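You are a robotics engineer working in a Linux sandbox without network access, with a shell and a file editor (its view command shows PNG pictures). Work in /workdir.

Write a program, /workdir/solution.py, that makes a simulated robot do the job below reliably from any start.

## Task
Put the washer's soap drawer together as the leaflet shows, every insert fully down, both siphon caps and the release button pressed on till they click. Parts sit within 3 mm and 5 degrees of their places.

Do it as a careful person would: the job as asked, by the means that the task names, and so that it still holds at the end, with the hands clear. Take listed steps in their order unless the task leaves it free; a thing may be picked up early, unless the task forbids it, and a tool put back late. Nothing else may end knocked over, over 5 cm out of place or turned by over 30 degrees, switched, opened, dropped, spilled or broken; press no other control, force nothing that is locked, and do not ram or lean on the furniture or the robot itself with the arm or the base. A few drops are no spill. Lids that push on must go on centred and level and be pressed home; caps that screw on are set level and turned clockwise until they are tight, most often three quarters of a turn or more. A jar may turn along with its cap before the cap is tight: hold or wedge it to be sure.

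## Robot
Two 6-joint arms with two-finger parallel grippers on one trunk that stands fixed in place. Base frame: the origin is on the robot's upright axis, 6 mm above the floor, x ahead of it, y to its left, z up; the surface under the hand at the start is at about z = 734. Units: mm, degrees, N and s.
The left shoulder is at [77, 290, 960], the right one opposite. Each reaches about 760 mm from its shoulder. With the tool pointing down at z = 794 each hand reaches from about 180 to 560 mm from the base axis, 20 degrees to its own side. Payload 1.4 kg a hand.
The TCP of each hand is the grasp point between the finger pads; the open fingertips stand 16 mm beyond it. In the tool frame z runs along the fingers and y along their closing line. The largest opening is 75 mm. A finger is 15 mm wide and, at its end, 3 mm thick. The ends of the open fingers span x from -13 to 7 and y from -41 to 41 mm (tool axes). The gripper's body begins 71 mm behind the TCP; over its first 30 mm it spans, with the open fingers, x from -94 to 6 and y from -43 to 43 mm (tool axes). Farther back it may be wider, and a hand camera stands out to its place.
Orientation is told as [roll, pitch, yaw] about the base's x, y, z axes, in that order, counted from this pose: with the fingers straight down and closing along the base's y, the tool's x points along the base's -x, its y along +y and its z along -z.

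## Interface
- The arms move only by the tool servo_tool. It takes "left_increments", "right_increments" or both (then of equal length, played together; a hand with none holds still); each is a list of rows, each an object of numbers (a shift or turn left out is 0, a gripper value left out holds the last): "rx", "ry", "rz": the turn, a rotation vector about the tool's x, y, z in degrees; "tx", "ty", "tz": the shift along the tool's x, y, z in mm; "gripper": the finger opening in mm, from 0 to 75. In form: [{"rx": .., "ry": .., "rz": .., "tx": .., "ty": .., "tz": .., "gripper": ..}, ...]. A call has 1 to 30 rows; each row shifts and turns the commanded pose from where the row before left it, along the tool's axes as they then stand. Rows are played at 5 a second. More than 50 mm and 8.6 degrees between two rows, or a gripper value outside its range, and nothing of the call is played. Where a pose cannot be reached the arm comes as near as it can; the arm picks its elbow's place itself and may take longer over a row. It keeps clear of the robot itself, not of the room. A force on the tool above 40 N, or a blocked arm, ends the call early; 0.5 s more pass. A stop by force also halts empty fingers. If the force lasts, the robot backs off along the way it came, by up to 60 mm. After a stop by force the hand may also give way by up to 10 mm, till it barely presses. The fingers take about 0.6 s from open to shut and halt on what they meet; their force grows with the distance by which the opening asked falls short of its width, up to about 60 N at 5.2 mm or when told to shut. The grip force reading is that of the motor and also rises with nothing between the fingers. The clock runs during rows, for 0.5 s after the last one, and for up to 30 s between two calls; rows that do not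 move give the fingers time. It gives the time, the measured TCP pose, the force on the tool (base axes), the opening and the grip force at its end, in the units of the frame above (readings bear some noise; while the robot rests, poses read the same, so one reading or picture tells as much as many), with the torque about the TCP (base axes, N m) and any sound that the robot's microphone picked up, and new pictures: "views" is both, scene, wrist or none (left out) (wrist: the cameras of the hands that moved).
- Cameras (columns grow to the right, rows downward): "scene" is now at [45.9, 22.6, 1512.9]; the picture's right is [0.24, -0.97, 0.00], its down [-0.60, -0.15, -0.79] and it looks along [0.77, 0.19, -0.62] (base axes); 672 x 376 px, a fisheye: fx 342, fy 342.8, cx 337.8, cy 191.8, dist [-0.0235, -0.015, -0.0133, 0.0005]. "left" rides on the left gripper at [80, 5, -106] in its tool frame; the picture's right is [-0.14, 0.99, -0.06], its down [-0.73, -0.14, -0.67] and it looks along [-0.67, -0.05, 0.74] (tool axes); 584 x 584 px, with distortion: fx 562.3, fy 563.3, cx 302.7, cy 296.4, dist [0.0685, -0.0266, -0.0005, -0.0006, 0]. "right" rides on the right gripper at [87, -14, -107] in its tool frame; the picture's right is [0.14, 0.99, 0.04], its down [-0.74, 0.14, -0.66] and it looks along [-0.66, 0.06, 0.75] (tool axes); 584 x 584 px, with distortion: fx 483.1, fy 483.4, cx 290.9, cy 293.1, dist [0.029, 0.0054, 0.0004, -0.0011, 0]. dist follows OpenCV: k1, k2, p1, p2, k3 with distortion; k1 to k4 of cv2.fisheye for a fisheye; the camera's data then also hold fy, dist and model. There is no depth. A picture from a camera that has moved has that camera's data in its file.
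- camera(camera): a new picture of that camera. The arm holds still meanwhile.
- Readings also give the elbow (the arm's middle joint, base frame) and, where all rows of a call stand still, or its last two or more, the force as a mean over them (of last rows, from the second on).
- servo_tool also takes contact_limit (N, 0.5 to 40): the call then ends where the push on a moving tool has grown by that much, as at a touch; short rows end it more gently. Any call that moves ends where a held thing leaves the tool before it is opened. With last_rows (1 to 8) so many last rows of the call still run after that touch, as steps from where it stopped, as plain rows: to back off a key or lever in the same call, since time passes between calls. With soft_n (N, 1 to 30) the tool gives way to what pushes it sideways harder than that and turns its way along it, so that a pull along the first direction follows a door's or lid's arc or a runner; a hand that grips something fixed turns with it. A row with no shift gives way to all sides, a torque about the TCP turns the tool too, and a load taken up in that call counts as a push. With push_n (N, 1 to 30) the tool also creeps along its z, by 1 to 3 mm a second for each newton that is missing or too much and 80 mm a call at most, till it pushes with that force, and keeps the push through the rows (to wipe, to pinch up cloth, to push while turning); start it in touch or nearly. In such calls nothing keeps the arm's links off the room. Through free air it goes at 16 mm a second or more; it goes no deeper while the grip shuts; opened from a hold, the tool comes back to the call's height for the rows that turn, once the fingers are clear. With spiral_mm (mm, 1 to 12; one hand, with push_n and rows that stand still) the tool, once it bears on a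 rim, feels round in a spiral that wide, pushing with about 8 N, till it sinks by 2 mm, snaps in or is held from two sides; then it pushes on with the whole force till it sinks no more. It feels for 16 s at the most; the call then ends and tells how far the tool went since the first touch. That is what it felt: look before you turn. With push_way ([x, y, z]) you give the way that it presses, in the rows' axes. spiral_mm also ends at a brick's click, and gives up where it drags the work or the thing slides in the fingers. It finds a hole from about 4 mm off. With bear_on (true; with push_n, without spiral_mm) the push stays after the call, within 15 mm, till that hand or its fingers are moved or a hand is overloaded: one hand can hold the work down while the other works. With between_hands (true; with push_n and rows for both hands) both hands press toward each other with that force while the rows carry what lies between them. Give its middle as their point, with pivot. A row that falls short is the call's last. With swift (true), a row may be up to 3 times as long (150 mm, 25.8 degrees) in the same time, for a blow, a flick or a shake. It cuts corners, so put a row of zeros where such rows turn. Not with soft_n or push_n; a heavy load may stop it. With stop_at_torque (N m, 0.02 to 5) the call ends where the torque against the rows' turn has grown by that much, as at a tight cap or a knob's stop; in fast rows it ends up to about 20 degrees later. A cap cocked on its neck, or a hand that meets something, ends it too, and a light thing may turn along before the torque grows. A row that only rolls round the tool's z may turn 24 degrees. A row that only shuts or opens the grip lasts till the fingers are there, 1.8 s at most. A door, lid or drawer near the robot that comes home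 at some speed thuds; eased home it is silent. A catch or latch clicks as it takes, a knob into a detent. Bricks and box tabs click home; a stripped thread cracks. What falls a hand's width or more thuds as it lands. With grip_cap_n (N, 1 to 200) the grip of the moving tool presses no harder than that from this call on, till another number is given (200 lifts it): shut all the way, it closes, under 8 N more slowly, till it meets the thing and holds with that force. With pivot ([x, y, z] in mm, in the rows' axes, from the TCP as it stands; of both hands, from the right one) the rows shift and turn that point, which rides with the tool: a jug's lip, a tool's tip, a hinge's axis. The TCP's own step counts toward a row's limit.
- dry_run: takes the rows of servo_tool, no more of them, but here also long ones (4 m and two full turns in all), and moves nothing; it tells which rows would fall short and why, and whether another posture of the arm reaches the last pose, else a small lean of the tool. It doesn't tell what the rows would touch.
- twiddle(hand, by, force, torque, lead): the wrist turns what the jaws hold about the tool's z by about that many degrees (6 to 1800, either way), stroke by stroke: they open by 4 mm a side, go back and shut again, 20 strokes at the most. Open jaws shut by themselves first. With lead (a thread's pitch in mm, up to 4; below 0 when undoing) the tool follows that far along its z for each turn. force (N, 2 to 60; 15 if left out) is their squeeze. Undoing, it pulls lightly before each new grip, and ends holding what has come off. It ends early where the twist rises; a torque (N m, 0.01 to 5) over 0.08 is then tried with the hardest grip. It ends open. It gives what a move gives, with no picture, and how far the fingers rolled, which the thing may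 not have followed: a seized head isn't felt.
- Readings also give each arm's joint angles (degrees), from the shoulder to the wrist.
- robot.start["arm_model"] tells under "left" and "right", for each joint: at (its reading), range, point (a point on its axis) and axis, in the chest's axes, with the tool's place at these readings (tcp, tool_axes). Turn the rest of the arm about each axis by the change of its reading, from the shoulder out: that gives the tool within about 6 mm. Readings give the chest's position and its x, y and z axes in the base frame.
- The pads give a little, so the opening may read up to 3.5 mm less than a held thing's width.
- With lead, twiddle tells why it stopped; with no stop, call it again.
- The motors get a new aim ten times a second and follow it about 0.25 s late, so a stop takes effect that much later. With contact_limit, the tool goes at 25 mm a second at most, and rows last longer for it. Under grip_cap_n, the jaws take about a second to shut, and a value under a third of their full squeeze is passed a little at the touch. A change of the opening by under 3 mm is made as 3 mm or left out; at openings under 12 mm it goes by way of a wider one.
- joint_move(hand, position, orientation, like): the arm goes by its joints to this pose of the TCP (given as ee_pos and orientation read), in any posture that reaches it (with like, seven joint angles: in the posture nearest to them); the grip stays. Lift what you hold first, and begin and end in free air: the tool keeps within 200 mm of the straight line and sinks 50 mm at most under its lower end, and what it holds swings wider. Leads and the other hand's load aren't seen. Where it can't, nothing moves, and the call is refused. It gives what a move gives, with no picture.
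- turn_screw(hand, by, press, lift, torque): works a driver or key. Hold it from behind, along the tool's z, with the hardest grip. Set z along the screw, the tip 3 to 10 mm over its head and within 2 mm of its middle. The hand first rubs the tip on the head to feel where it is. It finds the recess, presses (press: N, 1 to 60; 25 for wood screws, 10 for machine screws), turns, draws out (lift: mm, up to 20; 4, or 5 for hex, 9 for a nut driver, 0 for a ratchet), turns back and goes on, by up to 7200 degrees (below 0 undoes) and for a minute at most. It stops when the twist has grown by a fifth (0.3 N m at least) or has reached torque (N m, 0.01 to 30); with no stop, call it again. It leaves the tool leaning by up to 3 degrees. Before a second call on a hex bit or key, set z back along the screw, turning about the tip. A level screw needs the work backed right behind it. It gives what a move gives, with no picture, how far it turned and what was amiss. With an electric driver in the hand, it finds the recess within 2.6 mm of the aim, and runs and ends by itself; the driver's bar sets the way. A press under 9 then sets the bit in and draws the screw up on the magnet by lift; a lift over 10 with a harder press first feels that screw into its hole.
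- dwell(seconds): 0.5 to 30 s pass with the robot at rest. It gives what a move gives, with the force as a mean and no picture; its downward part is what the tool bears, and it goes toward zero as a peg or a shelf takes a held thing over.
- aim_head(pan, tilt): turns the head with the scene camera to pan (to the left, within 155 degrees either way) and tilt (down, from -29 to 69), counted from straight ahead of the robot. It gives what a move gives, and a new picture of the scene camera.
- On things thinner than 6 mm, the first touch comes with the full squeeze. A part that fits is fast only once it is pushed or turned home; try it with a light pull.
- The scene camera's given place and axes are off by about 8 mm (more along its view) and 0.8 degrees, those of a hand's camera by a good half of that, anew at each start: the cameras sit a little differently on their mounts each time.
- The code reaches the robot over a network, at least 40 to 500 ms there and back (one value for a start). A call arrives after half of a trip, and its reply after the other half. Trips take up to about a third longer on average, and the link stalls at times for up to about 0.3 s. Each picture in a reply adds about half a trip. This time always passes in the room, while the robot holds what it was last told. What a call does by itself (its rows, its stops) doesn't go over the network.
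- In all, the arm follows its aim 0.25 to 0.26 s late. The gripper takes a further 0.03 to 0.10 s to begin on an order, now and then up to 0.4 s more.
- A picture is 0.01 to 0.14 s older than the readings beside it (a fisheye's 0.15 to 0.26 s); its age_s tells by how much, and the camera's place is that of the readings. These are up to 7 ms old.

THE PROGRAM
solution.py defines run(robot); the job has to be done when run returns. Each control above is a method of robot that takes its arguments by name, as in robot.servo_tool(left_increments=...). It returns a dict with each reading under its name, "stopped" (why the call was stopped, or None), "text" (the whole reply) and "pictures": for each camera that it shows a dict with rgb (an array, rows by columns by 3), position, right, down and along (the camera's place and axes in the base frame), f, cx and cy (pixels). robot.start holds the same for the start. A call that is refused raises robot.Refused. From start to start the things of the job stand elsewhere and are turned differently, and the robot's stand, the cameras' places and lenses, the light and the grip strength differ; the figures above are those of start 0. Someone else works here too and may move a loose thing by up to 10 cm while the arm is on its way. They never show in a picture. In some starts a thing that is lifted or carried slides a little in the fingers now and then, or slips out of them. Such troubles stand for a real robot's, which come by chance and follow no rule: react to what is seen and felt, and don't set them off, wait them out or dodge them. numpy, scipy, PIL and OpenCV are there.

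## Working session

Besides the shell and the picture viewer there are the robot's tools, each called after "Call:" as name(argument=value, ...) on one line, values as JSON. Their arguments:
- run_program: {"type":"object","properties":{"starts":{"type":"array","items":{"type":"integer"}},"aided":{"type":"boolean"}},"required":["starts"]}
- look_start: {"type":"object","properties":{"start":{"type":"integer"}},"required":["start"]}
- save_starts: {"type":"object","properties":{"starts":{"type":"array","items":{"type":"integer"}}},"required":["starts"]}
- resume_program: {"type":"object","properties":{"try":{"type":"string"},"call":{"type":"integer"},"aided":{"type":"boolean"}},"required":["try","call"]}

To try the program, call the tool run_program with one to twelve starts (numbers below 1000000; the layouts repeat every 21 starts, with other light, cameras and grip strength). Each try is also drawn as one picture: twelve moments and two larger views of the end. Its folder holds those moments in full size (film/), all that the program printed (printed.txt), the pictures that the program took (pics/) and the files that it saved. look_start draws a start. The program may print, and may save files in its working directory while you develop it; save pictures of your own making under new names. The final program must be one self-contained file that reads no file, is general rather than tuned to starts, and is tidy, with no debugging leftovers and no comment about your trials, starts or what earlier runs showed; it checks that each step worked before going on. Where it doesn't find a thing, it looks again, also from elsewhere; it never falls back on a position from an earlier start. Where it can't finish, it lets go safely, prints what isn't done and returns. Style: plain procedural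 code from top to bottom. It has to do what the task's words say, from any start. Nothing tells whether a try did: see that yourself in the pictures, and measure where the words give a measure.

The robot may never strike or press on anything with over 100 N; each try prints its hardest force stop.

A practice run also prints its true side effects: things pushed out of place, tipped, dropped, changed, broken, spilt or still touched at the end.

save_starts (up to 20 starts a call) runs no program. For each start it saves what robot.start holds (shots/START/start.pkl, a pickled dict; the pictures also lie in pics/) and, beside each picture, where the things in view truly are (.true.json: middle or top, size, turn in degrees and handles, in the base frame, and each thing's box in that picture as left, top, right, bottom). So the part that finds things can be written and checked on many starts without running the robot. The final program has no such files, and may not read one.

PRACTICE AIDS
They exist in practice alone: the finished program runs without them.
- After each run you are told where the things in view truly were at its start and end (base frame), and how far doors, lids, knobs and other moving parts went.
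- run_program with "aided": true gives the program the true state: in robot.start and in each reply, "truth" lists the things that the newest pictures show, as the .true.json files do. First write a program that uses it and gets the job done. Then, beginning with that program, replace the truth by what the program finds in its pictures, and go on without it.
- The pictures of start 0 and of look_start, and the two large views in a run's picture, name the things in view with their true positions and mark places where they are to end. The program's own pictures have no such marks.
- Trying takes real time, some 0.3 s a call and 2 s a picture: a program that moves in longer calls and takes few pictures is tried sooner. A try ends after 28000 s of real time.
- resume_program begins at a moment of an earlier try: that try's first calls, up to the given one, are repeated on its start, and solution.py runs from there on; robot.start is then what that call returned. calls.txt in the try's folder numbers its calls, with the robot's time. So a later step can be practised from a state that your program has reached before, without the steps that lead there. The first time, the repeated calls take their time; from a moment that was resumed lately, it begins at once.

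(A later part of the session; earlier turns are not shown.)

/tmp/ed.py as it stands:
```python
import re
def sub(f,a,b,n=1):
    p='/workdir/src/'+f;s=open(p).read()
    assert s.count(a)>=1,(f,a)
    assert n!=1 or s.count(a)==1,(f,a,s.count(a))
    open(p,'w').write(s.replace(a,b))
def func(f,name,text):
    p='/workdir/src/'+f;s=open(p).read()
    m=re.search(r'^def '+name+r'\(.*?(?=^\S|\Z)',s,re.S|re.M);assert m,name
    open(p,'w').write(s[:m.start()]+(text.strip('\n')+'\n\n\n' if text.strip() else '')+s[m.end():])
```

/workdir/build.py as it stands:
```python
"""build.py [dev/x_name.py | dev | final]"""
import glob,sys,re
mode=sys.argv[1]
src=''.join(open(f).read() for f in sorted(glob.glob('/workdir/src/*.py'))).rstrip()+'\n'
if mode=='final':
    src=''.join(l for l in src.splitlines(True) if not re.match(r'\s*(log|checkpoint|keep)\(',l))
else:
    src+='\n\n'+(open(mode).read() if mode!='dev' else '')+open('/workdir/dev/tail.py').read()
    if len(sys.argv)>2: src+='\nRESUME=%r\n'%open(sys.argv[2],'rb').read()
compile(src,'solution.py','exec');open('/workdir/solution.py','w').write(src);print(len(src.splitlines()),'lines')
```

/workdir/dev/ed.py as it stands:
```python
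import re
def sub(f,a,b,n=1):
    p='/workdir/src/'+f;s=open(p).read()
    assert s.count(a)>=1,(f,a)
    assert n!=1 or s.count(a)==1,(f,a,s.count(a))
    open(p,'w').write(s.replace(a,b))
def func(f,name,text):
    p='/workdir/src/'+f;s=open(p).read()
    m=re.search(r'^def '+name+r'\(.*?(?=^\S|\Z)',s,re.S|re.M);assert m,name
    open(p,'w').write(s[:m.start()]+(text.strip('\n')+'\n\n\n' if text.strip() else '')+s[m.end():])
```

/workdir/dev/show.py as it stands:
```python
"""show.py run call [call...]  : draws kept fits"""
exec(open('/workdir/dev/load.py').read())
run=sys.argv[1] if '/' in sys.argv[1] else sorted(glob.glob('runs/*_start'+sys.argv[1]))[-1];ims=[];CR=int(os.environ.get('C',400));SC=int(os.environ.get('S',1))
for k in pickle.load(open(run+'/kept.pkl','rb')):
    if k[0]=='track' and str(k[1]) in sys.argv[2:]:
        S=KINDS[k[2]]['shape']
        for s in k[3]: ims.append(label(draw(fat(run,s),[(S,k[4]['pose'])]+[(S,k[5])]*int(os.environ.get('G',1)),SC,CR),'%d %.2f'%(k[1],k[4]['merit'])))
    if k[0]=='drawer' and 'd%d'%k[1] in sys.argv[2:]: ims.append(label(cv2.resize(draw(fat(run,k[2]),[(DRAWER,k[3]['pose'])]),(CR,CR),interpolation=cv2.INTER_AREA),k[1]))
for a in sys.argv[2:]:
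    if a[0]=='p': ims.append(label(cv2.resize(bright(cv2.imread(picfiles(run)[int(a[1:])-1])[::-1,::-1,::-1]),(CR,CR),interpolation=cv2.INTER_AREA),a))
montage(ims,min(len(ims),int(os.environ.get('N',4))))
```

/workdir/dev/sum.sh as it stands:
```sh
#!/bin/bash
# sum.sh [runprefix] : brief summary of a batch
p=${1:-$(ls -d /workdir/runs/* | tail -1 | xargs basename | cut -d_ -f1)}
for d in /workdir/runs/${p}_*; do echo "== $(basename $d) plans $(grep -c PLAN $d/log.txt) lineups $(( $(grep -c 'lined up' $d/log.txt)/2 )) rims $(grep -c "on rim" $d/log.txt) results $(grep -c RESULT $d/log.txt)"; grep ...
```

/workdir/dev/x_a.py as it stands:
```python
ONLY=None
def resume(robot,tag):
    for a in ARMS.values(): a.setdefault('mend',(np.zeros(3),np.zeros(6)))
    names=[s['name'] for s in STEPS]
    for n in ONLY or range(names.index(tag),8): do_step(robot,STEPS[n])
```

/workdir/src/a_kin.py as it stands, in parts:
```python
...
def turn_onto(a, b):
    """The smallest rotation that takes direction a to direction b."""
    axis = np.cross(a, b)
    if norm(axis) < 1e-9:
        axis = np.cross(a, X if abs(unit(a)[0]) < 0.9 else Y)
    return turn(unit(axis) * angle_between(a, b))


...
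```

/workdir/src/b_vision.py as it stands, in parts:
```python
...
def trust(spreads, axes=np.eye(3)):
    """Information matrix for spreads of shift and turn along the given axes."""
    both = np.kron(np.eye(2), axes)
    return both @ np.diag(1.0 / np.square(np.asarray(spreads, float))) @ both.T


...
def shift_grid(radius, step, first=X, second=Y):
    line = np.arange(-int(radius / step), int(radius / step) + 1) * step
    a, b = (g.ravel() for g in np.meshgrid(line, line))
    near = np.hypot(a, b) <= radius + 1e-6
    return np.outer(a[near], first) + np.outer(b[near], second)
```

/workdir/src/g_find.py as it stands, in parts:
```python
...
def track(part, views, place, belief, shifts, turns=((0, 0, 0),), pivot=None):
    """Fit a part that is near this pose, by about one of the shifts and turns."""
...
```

```bash
cd /workdir && cat src/f_look.py
```

```text
# ---------------------------------------------------------------------------
# Looking, and learning the arms' and cameras' errors from the drawer
# ---------------------------------------------------------------------------
GAZE = unit((-0.48, 0, 0.88))


def finger_edges(gap):
    """The sharp edges of both fingers as a shape in the tool frame."""
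    shape = {"boxes": np.zeros((0, 6)), "rounds": np.zeros((0, 5)), "insets": np.zeros(3)}
    lines = [(np.add(ends, (0, gap / 2, 0)) * (1, side, 1), count) for side in (1, -1) for *ends, count in (
        ((-8.1, 0, 15), (-46.6, 1.98, -30), 40), ((6, 3.23, 15), (6, 6.95, -6), 14), ((6, 0, 16), (-3, 0, 16), 6),
        ((6, 8.34, -12), (6, 20.05, -40), 20), ((6, -0.44, 15), (6, 2.79, -40), 20))]
    shape["points"] = np.vstack([np.linspace(*ends, count + 2)[1:-1] for ends, count in lines])
    shape["tangents"] = np.vstack([np.tile(unit(ends[1] - ends[0]), (count, 1)) for ends, count in lines])
    return shape


def hand_blocks(gap):
    """Eight-cornered blocks that make up the fingers and the body of a hand, in its tool frame."""
    levels = np.r_[np.arange(16, -40, -4), -48, -68]
    backs = np.interp(-levels, (-16, 33, 48), (-7.5, -50, -95))
    thicknesses = np.interp(-levels, (-16, 6, 20, 48), (3.2, 7, 13, 27))
    slices = np.array([[(x, gap / 2 + y, z) for x in (back, 6) for y in (0, thickness)]
                       for z, back, thickness in zip(levels, backs, thicknesses)])
    finger = np.concatenate([slices[:-1], slices[1:]], 1)
    return np.vstack([finger, finger * (1, -1, 1), [[(x, y, z) for x in (-95, -12) for y in (-52, 52) for z in (-54, -95)]]])


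def mask_arms(view, own=None):
    """Note where the arms hide the scene in a view."""
    cube = np.array([(x, y, z) for x in (-1, 1) for y in (-1, 1) for z in (-1, 1)])
    blocks = []
    for hand in HANDS:
        blocks += list(apply(tool_now(hand), hand_blocks(ARMS[hand]["gap"])))
        if hand != own:
            blocks += [ball[:3] + cube * ball[3] for ball in balls_at(hand, ARMS[hand]["q"]) if ball[3] > 20]
    local = apply(inv(view["pose"]), blocks)
    nearest = norm(local, axis=-1).min(1)
    hidden = np.full(view["range"].shape, FAR, np.float32)
    for index in np.argsort(-nearest):
        if local[index, :, 2].min() > 10:
            cv2.fillConvexPoly(hidden, cv2.convexHull(project(view, blocks[index]).astype(np.int32)), nearest[index])
    view["range"] = np.minimum(view["range"], cv2.erode(hidden, np.ones((7, 7), np.uint8)))


def hand_view(robot, hand):
    view = make_view(robot.camera(camera=hand)["pictures"][hand])
    view.update(camera=hand, q=ARMS[hand]["q"], gap=ARMS[hand]["gap"], pose=tool_now(hand) @ ARMS[hand]["mount"])
    mask_arms(view, hand)
    return view


def view_joints(hand, target, azimuths, distance, elevation=58, lowest=95, avoid=None):
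    """Joint angles from which a hand's camera sees the target about as wished, and how far they miss the wish."""
    tools, costs = [], []
    for azimuth in range(0, 360, 15):
        askew = np.abs((azimuth - np.array(azimuths) + 180) % 360 - 180).min()
        for slope in range(26, 90, 8):
            rotation = turn(Z * azimuth) @ turn(Y * (slope - 61)) @ DOWN
            for away in distance + np.arange(0, 300, 25):
                tools.append(pose(target - rotation @ (ARMS[hand]["mount"][:3, 3] + GAZE * away), rotation))
                costs.append((askew / 25) ** 2 + ((slope - elevation) / 16) ** 2 + ((away - distance) / 70) ** 2)
    costs = np.array(costs) + posture_cost(hand, np.array(tools))
    for index in np.argsort(costs)[:np.isfinite(costs).sum()]:
        balls = arm_balls(hand, inverse(hand, tools[index]))
        if ((balls @ (0, 0, 1, -1)).min() > WORLD["board"][2, 3] + lowest
                and (avoid is None or ball_gap(balls, avoid) > 62) and clearances(balls, obstacles_besides()).min() > 25):
            return joints_for(hand, tools[index]), costs[index]
    return None, np.inf


def look_at(robot, hand, target, azimuths, distance, elevation=58, lowest=95):
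    travel(robot, hand, view_joints(hand, target, azimuths, distance, elevation, lowest)[0], WIDE_OPEN)
    return hand_view(robot, hand)


def search_about(view, shape, place, radius, roll):
    """Fit a shape whose pose is known within about the radius (mm) and the roll (degrees)."""
    right, down, along = view["pose"][:3, :3].T
    seen = apply(place, shape["points"])
    seen = seen[in_sight(view, seen)]
    pivot = seen.mean(0) if len(seen) else place[:3, 3]
    pixel = norm(pivot - view["pose"][:3, 3]) / view["focal"][0]
    shifts, guesses = shift_grid(radius, 2.5 * pixel, right, down), [(9.0, place)]
    for angle in np.linspace(-roll, roll, 2 * int(roll / 1.5) + 1):
        for depth in np.arange(-int(radius / 16), int(radius / 16) + 1) * 8:
            guess = nudged(place, np.r_[along * depth, along * angle], pivot)
            scores = score_shifts(view, shape, guess, shifts, 4, 300)
            guesses.append((scores.max(), shifted(guess, shifts[scores.argmax()])))
    guesses.sort(key=lambda guess: -guess[0])
    belief = trust([radius / 2] * 3 + [max(roll / 2, 0.7)] * 3)
    fits = [fit_edges([view], shape, guess, belief, (6, 4, 3, 2, 1.5), expected=place, pivot=pivot) for _, guess in guesses[:5]]
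    return max(fits, key=lambda fit: fit["score"])


def find_station(view):
    """The drawer on its board in a view of the head: the best fit over all places and turns within reach."""
    shifts, guesses = shift_grid(330, 9), []
    for yaw in range(-126, -50, 4):
        guess = pose((470, -40, 750), turn(Z * yaw))
        scores = score_shifts(view, STATION, guess, shifts, 5, 260)
        guesses.append((scores.max(), shifted(guess, shifts[scores.argmax()])))
    guesses.sort(key=lambda guess: -guess[0])
    fits = [fit_edges([view], STATION, guess, trust([20, 20, 15, 1, 1, 5]), (5, 4, 3, 2, 2, 1.5)) for _, guess in guesses[:6]]
    return max(fits, key=lambda fit: fit["score"])


def find_leaflet(view):
    shifts, guesses = shift_grid(220, 5), []
    for yaw in range(-30, 31, 3):
        guess = WORLD["board"] @ pose((80, 230, -BOARD_THICKNESS), turn(Z * yaw) @ turn(X * -LEAFLET_LEAN))
        scores = score_shifts(view, LEAFLET, guess, shifts, 4)
        guesses.append((scores.max(), shifted(guess, shifts[scores.argmax()])))
    guesses.sort(key=lambda guess: -guess[0])
    fits = [fit_edges([view], LEAFLET, guess, trust([10, 10, 0.5, 1, 4, 3])) for _, guess in guesses[:4]]
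    return max(fits, key=lambda fit: fit["score"])


def fit_fingers(hand, views):
    """Find the camera's true place on the hand from the fingers in its pictures."""
    arm, shape = ARMS[hand], finger_edges(views[0]["gap"])
    views = [dict(view, pose=arm["given mount"], blur=None, range=np.full_like(view["range"], FAR)) for view in views]
    right, down, along = arm["given mount"][:3, :3].T
    shifts = np.vstack([shift_grid(15, 0.6, right, down) + along * depth for depth in np.arange(-14, 15, 2)])
    scores = sum(score_shifts(view, shape, np.eye(4), shifts, 3, 70) for view in views[:2])
    fit = fit_edges(views, shape, pose(shifts[scores.argmax()]), trust(ERROR_SPREADS[12:18]), expected=np.eye(4))
    if fit["score"] > 0.5:
        arm["fingers"] = {"mount": inv(fit["pose"]) @ arm["given mount"], "pivot": fit["pivot"],
                          "weights": root_information(fit, [0.2] * 3 + [0.2] * 3)}
        arm["mount"] = arm["fingers"]["mount"]


def root_information(fit, floor):
    """Weights for the misses of a fitted pose, which is never better than the floor (mm and degrees)."""
    spread = inv(fit["information"] + 1e-4 * np.eye(6)) + np.diag(np.square(floor))
    return np.linalg.cholesky(inv((spread + spread.T) / 2)).T


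def mount_with(hand, errors):
    given = ARMS[hand]["given mount"]
    return nudged(given, errors[12:18], given[:3, 3])


def calibration_misses(values, hand):
    """Weighted misses of what a hand's camera saw, for the drawer's place (four values) and the arm's errors."""
    drawer, errors = pose(values[:3], turn(Z * values[3])), values[4:]
    mount, misses = mount_with(hand, errors), [errors / ERROR_SPREADS]
    if "fingers" in ARMS[hand]:
        seen = ARMS[hand]["fingers"]
        misses.append(seen["weights"] @ difference(mount, seen["mount"], seen["pivot"]))
    for seen in WORLD["sightings"]:
        if seen["hand"] == hand:
            place = model_tool(hand, seen["q"], errors, seen["torques"]) @ mount @ seen["drawer"]
            misses.append(seen["weights"] @ difference(place, drawer, seen["pivot"]))
    return np.concatenate(misses)


def calibrate():
    """Find the drawer's true pose and both arms' errors from all sightings so far."""
    values = np.concatenate([WORLD["station"]] + [ARMS[hand]["errors"] for hand in HANDS])
    own = {"left": np.arange(28), "right": np.r_[:4, 28:52]}
    for _ in range(2):
        information, pull = np.zeros((52, 52)), np.zeros(52)
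        information[:4, :4] = np.diag(1 / np.square([12, 12, 12, 1.0]))
        pull[:4] = information[:4, :4] @ (WORLD["station by head"] - values[:4])
        for hand, some in own.items():
            misses = calibration_misses(values[some], hand)
            slopes = np.array([calibration_misses(values[some] + step, hand) - misses for step in np.eye(28) * 0.01]) / 0.01
            information[np.ix_(some, some)] += slopes @ slopes.T
            pull[some] -= slopes @ misses
        values = values + np.linalg.solve(information, pull)
    drawer = pose(values[:3], turn(Z * values[3]))
    WORLD.update(station=values[:4], leaflet=drawer @ inv(WORLD["board"]) @ WORLD["leaflet"], board=drawer, drawer=drawer)
    for hand, some in own.items():
        errors = values[some[4:]]
        sag = errors[6:12] * weight_torques(hand, np.array([0, 50, 65, 55, 0, 0]))
        ARMS[hand].update(errors=errors, offsets=errors[:6] - sag, mount=mount_with(hand, errors))


def head_view(robot):
    """A view of the head, for which the arms must be parked, and the board's pose as it has it."""
    for pan in (-8, 15, -30):
        view = dict(make_view(robot.aim_head(pan=pan, tilt=54)["pictures"]["scene"]), camera="scene")
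        mask_arms(view)
        fit = find_station(view)
        if fit["score"] > 0.35:
            return view, fit["pose"]
    raise Trouble("the drawer is not to be seen")


def azimuth_of(direction):
    return float(np.degrees(np.arctan2(direction[1], direction[0])))


def get_bearings(robot):
    """Park the arms and find the drawer and the leaflet with the head."""
    note_readings(robot.start)
    for hand in HANDS:
        view = dict(make_view(robot.start["pictures"][hand]), gap=ARMS[hand]["gap"])
        mount = inv(read_pose(robot.start, hand)) @ view["pose"]
        ARMS[hand].update({"given mount": mount}, mount=mount, errors=np.zeros(24), offsets=np.zeros(6),
                          leads=FIRST_LEADS.copy(), held=None, mend=(np.zeros(3), np.zeros(6)))
        fit_fingers(hand, [view])
        jump(robot, hand, forward(hand, parked(hand)))
    view, board = head_view(robot)
    station = np.r_[board[:3, 3], azimuth_of(board[:3, 0])]
    WORLD.update({"station by head": station}, station=station, board=board, drawer=board)
    WORLD.update(leaflet=find_leaflet(view)["pose"], views=[dict(view, board=inv(view["pose"]) @ board)])
    calibrate()


def overview(robot):
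    """Park the arms and look with the head. If the board has moved, all on it has moved along."""
    for hand in HANDS:
        travel(robot, hand, parked(hand))
    view, board = head_view(robot)
    change = np.r_[board[:3, 3], azimuth_of(board[:3, 0])] - WORLD["station by head"]
    log("overview", change)
    if norm(change[:2]) > 4 or abs(change[3]) > 1:
        move = nudged(np.eye(4), np.r_[change[:2], 0, 0, 0, change[3]], WORLD["board"][:3, 3])
        for part in others_than(None):
            if ground_height(part["pose"][:3, 3]) > WORLD["board"][2, 3] - 1:
                part["pose"] = move @ part["pose"]
        WORLD.update({"station by head": WORLD["station by head"] + change},
                     board=move @ WORLD["board"], drawer=move @ WORLD["drawer"])
    return dict(view, pose=WORLD["board"] @ inv(board) @ view["pose"])


# Views over the whole board: hand, target in the drawer's frame, azimuth, distance, elevation.
TOUR = [("right", (10, 0), 20, 360, 55), ("right", (0, 30), 90, 300, 55), ("right", (0, 100), 50, 330, 75),
        ("right", (50, 10), -40, 270, 62), ("right", (260, 100), -20, 360, 60), ("right", (270, -60), -30, 360, 65),
        ("right", (220, 0), 100, 360, 45),
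        ("left", (-30, 0), -30, 360, 55), ("left", (-60, 20), -95, 290, 62), ("left", (-210, 30), -85, 360, 50),
        ("left", (-250, 50), -10, 360, 58), ("left", (-260, 30), 75, 340, 55)]


def survey(robot):
    """Look over the board with both hands, and calibrate them on the way."""
    for hand in HANDS:
        views = []
        for _, target, azimuth, distance, elevation in (stop for stop in TOUR if stop[0] == hand):
            known = sum(seen["hand"] == hand for seen in WORLD["sightings"])
            view = look_at(robot, hand, apply(WORLD["board"], (*target, 25)), [azimuth], distance, elevation, 95 if known else 130)
            fit = search_about(view, STATION, WORLD["board"], *((60, 9), (24, 3), (12, 1.5))[min(known, 2)])
            views.append(view)
            log("tour", hand, target, round(fit["score"], 2), fit["count"], difference(fit["pose"], WORLD["board"], fit["pivot"]))
            if fit["score"] > 0.5 and fit["count"] > 120:
                WORLD["sightings"].append({"hand": hand, "q": view["q"], "torques": weight_torques(hand, view["q"]),
                                           "drawer": inv(view["pose"]) @ fit["pose"], "pivot": fit["pivot"],
                                           "weights": root_information(fit, [0.7] * 3 + [0.15] * 3)})
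                calibrate()
        if sum(seen["hand"] == hand for seen in WORLD["sightings"]) < 2:
            raise Trouble(f"the {hand} hand's camera does not find the drawer")
        fit_fingers(hand, views)
        WORLD["views"] += views
        travel(robot, hand, parked(hand))
    calibrate()
    for view in WORLD["views"]:
        hand = view["camera"]
        view["pose"] = true_tool(hand, view["q"]) @ ARMS[hand]["mount"] if hand in HANDS else WORLD["board"] @ inv(view["board"])
```

```bash
cd /workdir && cat > /tmp/e3.py <<'E'
exec(open('/workdir/dev/ed.py').read())
func('g_find.py','track_lying','''
def track_lying(part, views, height_doubt):
    """Fit a part that lies about where it was seen last. The flatter the view, the more a miss is put down to height."""
    tilted = np.abs(part["pose"][2, :3]).max() < 0.995 and abs(part["pose"][2, 2]) > 0.1
    plane = turn_onto(Z, (views[-1]["pose"] - part["pose"])[:3, 3] * (1, 1, 6))
    belief = trust([4, 4, height_doubt] + [3 if tilted else 0.2] * 2 + [5])
    belief[:3, :3] = plane @ belief[:3, :3] @ plane.T
    return track(part, views, part["pose"], belief, shift_grid(12, 1.2, *plane.T[:2]), np.outer((-6, 0, 6), Z))
''')
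E
python /tmp/e3.py; python build.py dev/x_a.py
```

```text
2125 lines
```

Call:
run_program(starts=[0,1,2,3,10,11,12,13], aided=true)

```text
start 0: the program did not end by itself; ended at 102 s after 31 calls; force stops 0; side effects: none; picture: runs/022_start0/film.png
truly, at the start (base frame, mm): grey divider middle [515.0, 223.0, 776.0], turned -86.0 degrees; green liquid gate middle [420.0, 195.0, 776.0], turned -105.0 degrees; yellow strainer middle [394.0, -291.0, 776.0], turned 13.0 degrees; blue grille middle [547.0, -324.0, 757.0], turned 18.0 degrees; front panel middle [520.0, 337.0, 778.0], turned 139.0 degrees; blue siphon cap middle [489.0, 191.0, 753.0], turned 123.0 degrees; blue siphon cap middle [555.0, -238.0, 753.0], turned -161.0 degrees; orange release button middle [466.0, -212.0, 752.0], turned -131.0 degrees; soap drawer middle [450.0, -14.0, 769.0], turned -86.0 degrees; drawer work board middle [489.0, 0.0, 746.0], turned -86.0 degrees
truly, at the end (base frame, mm): grey divider middle [515.0, 223.0, 776.0], turned -86.0 degrees; green liquid gate middle [420.0, 195.0, 776.0], turned -105.0 degrees; yellow strainer middle [394.0, -291.0, 776.0], turned 13.0 degrees; blue grille middle [547.0, -324.0, 757.0], turned 18.0 degrees; front panel middle [520.0, 337.0, 778.0], turned 139.0 degrees; blue siphon cap middle [489.0, 191.0, 753.0], turned 123.0 degrees; blue siphon cap middle [555.0, -238.0, 753.0], turned -161.0 degrees; orange release button middle [466.0, -212.0, 752.0], turned -131.0 degrees; soap drawer middle [450.0, -14.0, 769.0], turned -86.0 degrees; drawer work board middle [489.0, 0.0, 746.0], turned -86.0 degrees; soap drawer leaflet middle [753.0, -112.0, 866.0], turned -81.0 degrees

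start 1: the program ran to its end; ended at 783 s after 484 calls; force stops 0; side effects: none; picture: runs/022_start1/film.png
truly, at the start (base frame, mm): grey divider middle [454.0, 224.0, 775.0], turned 97.0 degrees; green liquid gate middle [558.0, 236.0, 775.0], turned 97.0 degrees; yellow strainer middle [426.0, -277.0, 769.0], turned 109.0 degrees; blue grille middle [627.0, -194.0, 755.0], turned 32.0 degrees; front panel middle [444.0, 279.0, 777.0], turned -46.0 degrees; blue siphon cap middle [658.0, 280.0, 740.0], turned -6.0 degrees; blue siphon cap middle [558.0, -153.0, 752.0], turned 157.0 degrees
truly, at the end (base frame, mm): grey divider middle [534.0, 12.0, 779.0], turned 97.0 degrees; green liquid gate middle [473.0, 30.0, 779.0], turned 97.0 degrees; yellow strainer middle [486.0, -79.0, 779.0], turned 97.0 degrees; blue grille middle [541.0, -43.0, 795.0], turned 97.0 degrees; front panel middle [490.0, 128.0, 778.0], turned -83.0 degrees; blue siphon cap middle [527.0, 69.0, 766.0], turned 179.0 degrees
The soap drawer is put together.
calls 484 pics 109 sim 783 real 1046 wait 801

start 2: the program ran to its end; ended at 863 s after 489 calls; force stops 0; side effects: none; picture: runs/022_start2/film.png
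truly, at the start (base frame, mm): grey divider middle [557.0, 159.0, 791.0], turned 80.0 degrees; green liquid gate middle [447.0, 152.0, 791.0], turned 93.0 degrees; yellow strainer middle [429.0, -378.0, 791.0], turned 100.0 degrees; blue grille middle [633.0, -352.0, 771.0], turned 12.0 degrees; front panel middle [507.0, 271.0, 793.0], turned -65.0 degrees; blue siphon cap middle [514.0, 105.0, 768.0], turned -147.0 degrees; orange release button middle [400.0, -313.0, 755.0], turned -117.0 degrees; soap drawer middle [485.0, -56.0, 784.0], turned -86.0 degrees; drawer work board middle [525.0, -43.0, 761.0], turned -86.0 degrees
truly, at the end (base frame, mm): grey divider middle [514.0, -44.0, 795.0], turned 94.0 degrees; green liquid gate middle [454.0, -23.0, 795.0], turned 94.0 degrees; yellow strainer middle [461.0, -132.0, 795.0], turned 93.0 degrees; blue grille middle [517.0, -99.0, 811.0], turned 94.0 degrees; front panel middle [477.0, 75.0, 794.0], turned -86.0 degrees; blue siphon cap middle [510.0, 14.0, 782.0], turned 173.0 degrees
The soap drawer is put together.
calls 489 pics 106 sim 863 real 1131 wait 883

start 3: the program ran to its end; ended at 833 s after 447 calls; force stops 0; side effects: none; picture: runs/022_start3/film.png
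truly, at the start (base frame, mm): grey divider middle [416.0, 261.0, 779.0], turned 77.0 degrees; green liquid gate middle [516.0, 222.0, 779.0], turned 92.0 degrees; yellow strainer middle [468.0, -283.0, 779.0], turned -69.0 degrees; blue grille middle [554.0, -236.0, 759.0], turned -178.0 degrees; front panel middle [540.0, 337.0, 781.0], turned 43.0 degrees; blue siphon cap middle [554.0, -9.0, 756.0], turned 21.0 degrees; blue siphon cap middle [620.0, -171.0, 756.0], turned -135.0 degrees; orange release button middle [398.0, -234.0, 755.0], turned 169.0 degrees; soap drawer middle [454.0, 10.0, 772.0], turned -87.0 degrees; drawer work board middle [493.0, 24.0, 749.0], turned -87.0 degrees
truly, at the end (base frame, mm): grey divider middle [482.0, 22.0, 783.0], turned 93.0 degrees; green liquid gate middle [423.0, 44.0, 783.0], turned 93.0 degrees; yellow strainer middle [429.0, -66.0, 783.0], turned -87.0 degrees; blue grille middle [486.0, -33.0, 799.0], turned -87.0 degrees; front panel middle [446.0, 141.0, 782.0], turned -87.0 degrees; blue siphon cap middle [479.0, 80.0, 770.0], turned -48.0 degrees; orange release button middle [461.0, -107.0, 791.0], turned 22.0 degrees
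The soap drawer is put together.
calls 447 pics 99 sim 833 real 1076 wait 823

start 10: the program ran to its end; ended at 999 s after 476 calls; force stops 0; side effects: none; picture: runs/022_start10/film.png
truly, at the start (base frame, mm): grey divider middle [553.0, 168.0, 773.0], turned -106.0 degrees; green liquid gate middle [465.0, 141.0, 773.0], turned -87.0 degrees; yellow strainer middle [327.0, -240.0, 768.0], turned 128.0 degrees; blue grille middle [535.0, -418.0, 754.0], turned -31.0 degrees; front panel middle [425.0, 230.0, 775.0], turned 109.0 degrees; blue siphon cap middle [604.0, 181.0, 750.0], turned -155.0 degrees; blue siphon cap middle [463.0, -371.0, 750.0], turned 160.0 degrees; orange release button middle [324.0, -174.0, 737.0], turned 76.0 degrees; soap drawer middle [453.0, -73.0, 766.0], turned -96.0 degrees; drawer work board middle [494.0, -66.0, 743.0], turned -96.0 degrees
truly, at the end (base frame, mm): grey divider middle [483.0, -66.0, 777.0], turned -97.0 degrees; green liquid gate middle [428.0, -35.0, 777.0], turned -96.0 degrees; yellow strainer middle [416.0, -144.0, 777.0], turned 83.0 degrees; blue grille middle [477.0, -121.0, 794.0], turned 84.0 degrees; front panel middle [467.0, 58.0, 776.0], turned -96.0 degrees; blue siphon cap middle [490.0, -8.0, 764.0], turned 169.0 degrees
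The soap drawer is put together.
calls 476 pics 102 sim 998 real 1183 wait 931

start 11: the program ran to its end; ended at 870 s after 482 calls; force stops 0; side effects: none; picture: runs/022_start11/film.png
truly, at the start (base frame, mm): grey divider middle [437.0, 199.0, 787.0], turned 74.0 degrees; green liquid gate middle [537.0, 235.0, 787.0], turned 93.0 degrees; yellow strainer middle [404.0, -360.0, 781.0], turned 78.0 degrees; blue grille middle [537.0, -275.0, 767.0], turned -122.0 degrees; front panel middle [466.0, 303.0, 789.0], turned 110.0 degrees; blue siphon cap middle [509.0, 271.0, 763.0], turned -166.0 degrees; orange release button middle [394.0, -253.0, 751.0], turned -94.0 degrees
truly, at the end (base frame, mm): grey divider middle [499.0, 12.0, 791.0], turned 93.0 degrees; green liquid gate middle [439.0, 33.0, 791.0], turned 93.0 degrees; yellow strainer middle [446.0, -77.0, 791.0], turned 93.0 degrees; blue grille middle [503.0, -44.0, 807.0], turned -87.0 degrees; front panel middle [463.0, 130.0, 790.0], turned -87.0 degrees; blue siphon cap middle [496.0, 69.0, 778.0], turned -171.0 degrees
The soap drawer is put together.
calls 482 pics 102 sim 870 real 1050 wait 803

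start 12: the program ran to its end; ended at 1038 s after 546 calls; force stops 0; side effects: none; picture: runs/022_start12/film.png
truly, at the start (base frame, mm): grey divider middle [551.0, 140.0, 781.0], turned -90.0 degrees; green liquid gate middle [453.0, 171.0, 781.0], turned 85.0 degrees; yellow strainer middle [336.0, -222.0, 769.0], turned 85.0 degrees; blue grille middle [495.0, -334.0, 762.0], turned 84.0 degrees; front panel middle [417.0, 282.0, 783.0], turned 173.0 degrees; blue siphon cap middle [561.0, -378.0, 758.0], turned 168.0 degrees; orange release button middle [404.0, -431.0, 745.0], turned 150.0 degrees; soap drawer middle [459.0, -61.0, 774.0], turned -95.0 degrees; drawer work board middle [499.0, -53.0, 751.0], turned -95.0 degrees
truly, at the end (base frame, mm): grey divider middle [488.0, -53.0, 785.0], turned -95.0 degrees; green liquid gate middle [433.0, -23.0, 785.0], turned 85.0 degrees; yellow strainer middle [297.0, -147.0, 769.0], turned 178.0 degrees; blue grille middle [483.0, -108.0, 802.0], turned 85.0 degrees; front panel middle [417.0, 282.0, 783.0], turned 173.0 degrees; orange release button middle [404.0, -431.0, 745.0], turned 150.0 degrees
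Stopped because the strainer is not to be seen in the hand. Not done: strainer, release button, front panel.
calls 546 pics 123 sim 1038 real 1235 wait 951

start 13: the program ran to its end; ended at 1036 s after 590 calls; force stops 0; side effects: none; picture: runs/022_start13/film.png
truly, at the start (base frame, mm): grey divider middle [455.0, 158.0, 789.0], turned 93.0 degrees; green liquid gate middle [560.0, 164.0, 789.0], turned 94.0 degrees; yellow strainer middle [396.0, -363.0, 777.0], turned 20.0 degrees; blue grille middle [592.0, -337.0, 770.0], turned 3.0 degrees; front panel middle [422.0, 211.0, 791.0], turned -115.0 degrees; blue siphon cap middle [627.0, 192.0, 766.0], turned -166.0 degrees; blue siphon cap middle [579.0, -241.0, 766.0], turned -49.0 degrees; orange release button middle [408.0, -221.0, 753.0], turned 21.0 degrees; soap drawer middle [494.0, -72.0, 782.0], turned -87.0 degrees; drawer work board middle [533.0, -58.0, 759.0], turned -87.0 degrees
truly, at the end (base frame, mm): grey divider middle [522.0, -59.0, 793.0], turned 93.0 degrees; yellow strainer middle [469.0, -147.0, 793.0], turned 93.0 degrees; blue grille middle [526.0, -114.0, 810.0], turned 93.0 degrees; front panel middle [485.0, 60.0, 792.0], turned -87.0 degrees; blue siphon cap middle [519.0, -1.0, 780.0], turned -154.0 degrees
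The soap drawer is put together.
calls 590 pics 138 sim 1036 real 1373 wait 1034
```

```bash
cd /workdir; dev/sum.sh 022; tail -20 runs/022_start0/log.txt | cut -c1-200; cat runs/022_start0/printed.txt | tail; ls runs/022_start0; dmesg 2>/dev/null | tail -5; cat /sys/fs/cgroup/memory.events 2>/dev/null; cat /sys/fs/cgroup/memory.peak 2>/dev/null
```

```text
== 022_start0 plans 0 lineups 0 rims 0 results 0
== 022_start1 plans 11 lineups 9 rims 9 results 8
401/89 !! None ['heard: pop']
== 022_start10 plans 13 lineups 8 rims 5 results 8
== 022_start11 plans 13 lineups 8 rims 4 results 8
== 022_start12 plans 17 lineups 6 rims 5 results 5
82/21 TROUBLE the cap is not where it should be
352/81 TROUBLE the strainer is not to be seen in the hand
381/88 TROUBLE the strainer is not to be seen in the hand
409/95 TROUBLE the strainer is not to be seen in the hand
434/100 TROUBLE the strainer is not to be seen in the hand
458/105 TROUBLE the strainer is not to be seen in the hand
484/110 TROUBLE the strainer is not to be seen in the hand
511/117 TROUBLE the strainer is not to be seen in the hand
536/122 TROUBLE the strainer is not to be seen in the hand
== 022_start13 plans 13 lineups 11 rims 14 results 8
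59/20 TROUBLE the cap is not where it should be
412/97 TROUBLE the strainer is not to be seen in the hand
== 022_start2 plans 12 lineups 8 rims 8 results 8
== 022_start3 plans 12 lineups 8 rims 5 results 8
29/13   registered 0.69 1979 [-0.1 -0.8 -0.4  0.  -0.  -0.1]
29/13    spot grille [ 540.  -325.   746.1] [10 11  9] 0.77 0.77
29/13    spot strainer [ 390.  -290.   746.1] [12 11  3] 0.65 0.69
29/13    spot gate [425.  190.  746.1] [4 3 6] 0.71 0.71
29/13    spot panel [505.  310.  746.1] [4 5 7] 0.64 0.64
29/13    spot divider [520.  220.  746.1] [5 3 4] 0.73 0.73
29/13    spot cap [490.  185.  746.1] [5 4 3] 0.78 0.78
29/13    end 1 0.32 0.18
29/13    end 1 0.8 0.26
29/13    spot cap [ 550.  -245.   746.1] [10 12 11] 0.75 0.75
29/13    end -1 0.52 0.97
29/13    spot button [ 465.  -220.   746.1] [ 9 12 10] 0.73 0.74
29/13    end -1 0.52 0.97
29/13    end -1 0.6 0.99
29/13    end -1 0.92 0.97
29/13    end -1 0.82 0.99
29/13    end -1 0.77 1.0
29/13 checkpoint first siphon cap
31/14   registered 0.66 323 [ 1.3  0.6 -0.1 -0.3 -0.1  0.1]
31/14 inspect cap 0.74 [-0.5  0.6  0.1  0.   0.  -0.1]
calls.txt
film
film.png
log.txt
pics
printed.txt
solution.py
state_0029.pkl
```

```bash
cd /workdir && awk -F/ '$1>=325 && $1<=385' runs/022_start12/log.txt | cut -c1-170; S=1 python dev/show.py runs/022_start12 $(grep -E "inspect strainer|take strainer|in hand" runs/022_start12/log.txt | awk -F/ '$1>=325 && $1<=385{print $1}' | uniq)
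```

```text
325/75   push 0.0 [ 0.9 -0.   0.4  0.1 -0.2  0. ] [-0.8 -0.1  1.9] 1.9
326/75   push 4.0 [ 0.8 -0.4 -0.5 -0.1 -0.  -0. ] [-3.7  3.4  6.4] 1.9
327/75   push 8.0 [ 0.7 -0.4 -0.9 -0.1 -0.1 -0. ] [ 0.1  0.9 10.8] 1.9
328/75 relaxed [ 0.9  0.1  1.1  0.1 -0.1 -0. ]
334/77   drawer left 0.63 854 [ 0.1 -1.5  1.9 -0.2 -0.1 -0.2]
334/77   drawer right 0.67 996 [ 0.  -0.  -0.1 -0.  -0.   0. ]
334/77 RESULT liquid gate 0.71 [ 0.1 -0.4  0.4 -0.   0.1  0.2] []
334/77 checkpoint strainer
336/78   registered 0.66 610 [-0.5 -1.1  0.  -0.2 -0.1  0.1]
336/78 inspect strainer 0.63 [ 0.3  0.2  0.1  0.3 -0.   0. ]
336/78   plan cost 0.22
336/78 PLAN strainer strainer right True False 30.0 [-1, 0] [ 338.4 -215.3  735.2] [ 423.2 -122.7  751.7]
338/79   registered 0.62 270 [ 1.1 -1.2  0.1  0.  -0.1 -0.3]
338/79 take strainer 0.69 423 [-0.2 -0.3  0.   0.2 -0.   0.2]
341/79   descend [-0.9  2.   2.3] 0
344/79 gripped 3.0 [-0.9  0.7  2.3 -0.3 -0.5  0.1]
346/79 lift [ 0.5 -0.1 -1.9]
352/81   drawer right 0.61 631 [-1.3  1.4 -0.5  0.1  0.  -0. ]
352/81   drawer left 0.66 618 [-3.6 -1.7 -1.3  0.1  0.1 -0.3]
352/81 in hand 2 0.3 667 [-0.8  0.1  1.6 -0.1  1.7  0. ]
352/81 in hand 2 0.3 667 [-0.8  0.1  1.7 -0.1  1.7  0. ]
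352/81 TROUBLE the strainer is not to be seen in the hand
355/82   registered 0.62 370 [-0.4  0.  -0.6 -0.  -0.3  0.1]
355/82 in hand 1 0.62 344 [-0.4  0.   1.  -0.   1.2 -0. ]
357/82 down [-3.4  0.1  0.4 -0.5  1.  -0. ] [-2.1 -2.4  4.9]
361/82 checkpoint strainer
363/83   registered 0.7 576 [ 0.7 -2.2  1.2  0.1  0.2 -0.2]
363/83 inspect strainer 0.66 [ 0.3  0.9 -1.1  0.2  0.   0.1]
363/83   plan cost 0.22
363/83 PLAN strainer strainer right True False 30.0 [0, 0] [ 296.9 -139.2  735.6] [ 423.2 -122.7  751.7]
365/84   registered 0.56 262 [ 0.7  3.9 -3.5 -0.2 -0.1  0.3]
365/84 take strainer 0.52 419 [-2.5 -1.   0.   0.1  0.1  0.3]
367/84   descend [-0.4  1.4  0.3] 0
370/84 gripped 3.0 [-0.6  1.3  0.2  0.2  0.2  0.1]
372/84 lift [-0.4 -0.4 -3.2]
377/86   drawer right 0.65 734 [-0.8 -1.8  1.   0.   0.  -0.3]
377/86   drawer left 0.67 622 [ 0.1  0.3 -0.4  0.  -0.   0. ]
377/86 in hand 2 0.31 672 [ 2.8  0.1 -3.3 -0.   0.3 -0. ]
377/86 in hand 2 0.31 672 [ 2.8  0.1 -3.3 -0.   0.3 -0. ]
379/86 lined up [ 1.2 -0.5  0.   0.8 -1.1 -0.3] [-1.6  1.2  6.5 -0.2 -0.4  0.3]
381/88   drawer right 0.64 688 [ 0.4 -0.7  0.4 -0.1 -0.1 -0. ]
381/88   drawer left 0.66 605 [-0.  0.  0.  0. -0.  0.]
381/88 in hand 2 0.29 692 [ 2.8  0.  -3.3 -0.   0.3 -0. ]
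381/88 in hand 2 0.29 692 [ 2.8  0.  -3.3 -0.   0.2 -0. ]
381/88 TROUBLE the strainer is not to be seen in the hand
384/89   registered 0.61 345 [-1.   0.5 -0.7 -0.  -0.2  0.1]
384/89 in hand 1 0.63 348 [ 3.3 -0.  -3.8 -0.1 -0.4 -0. ]
```

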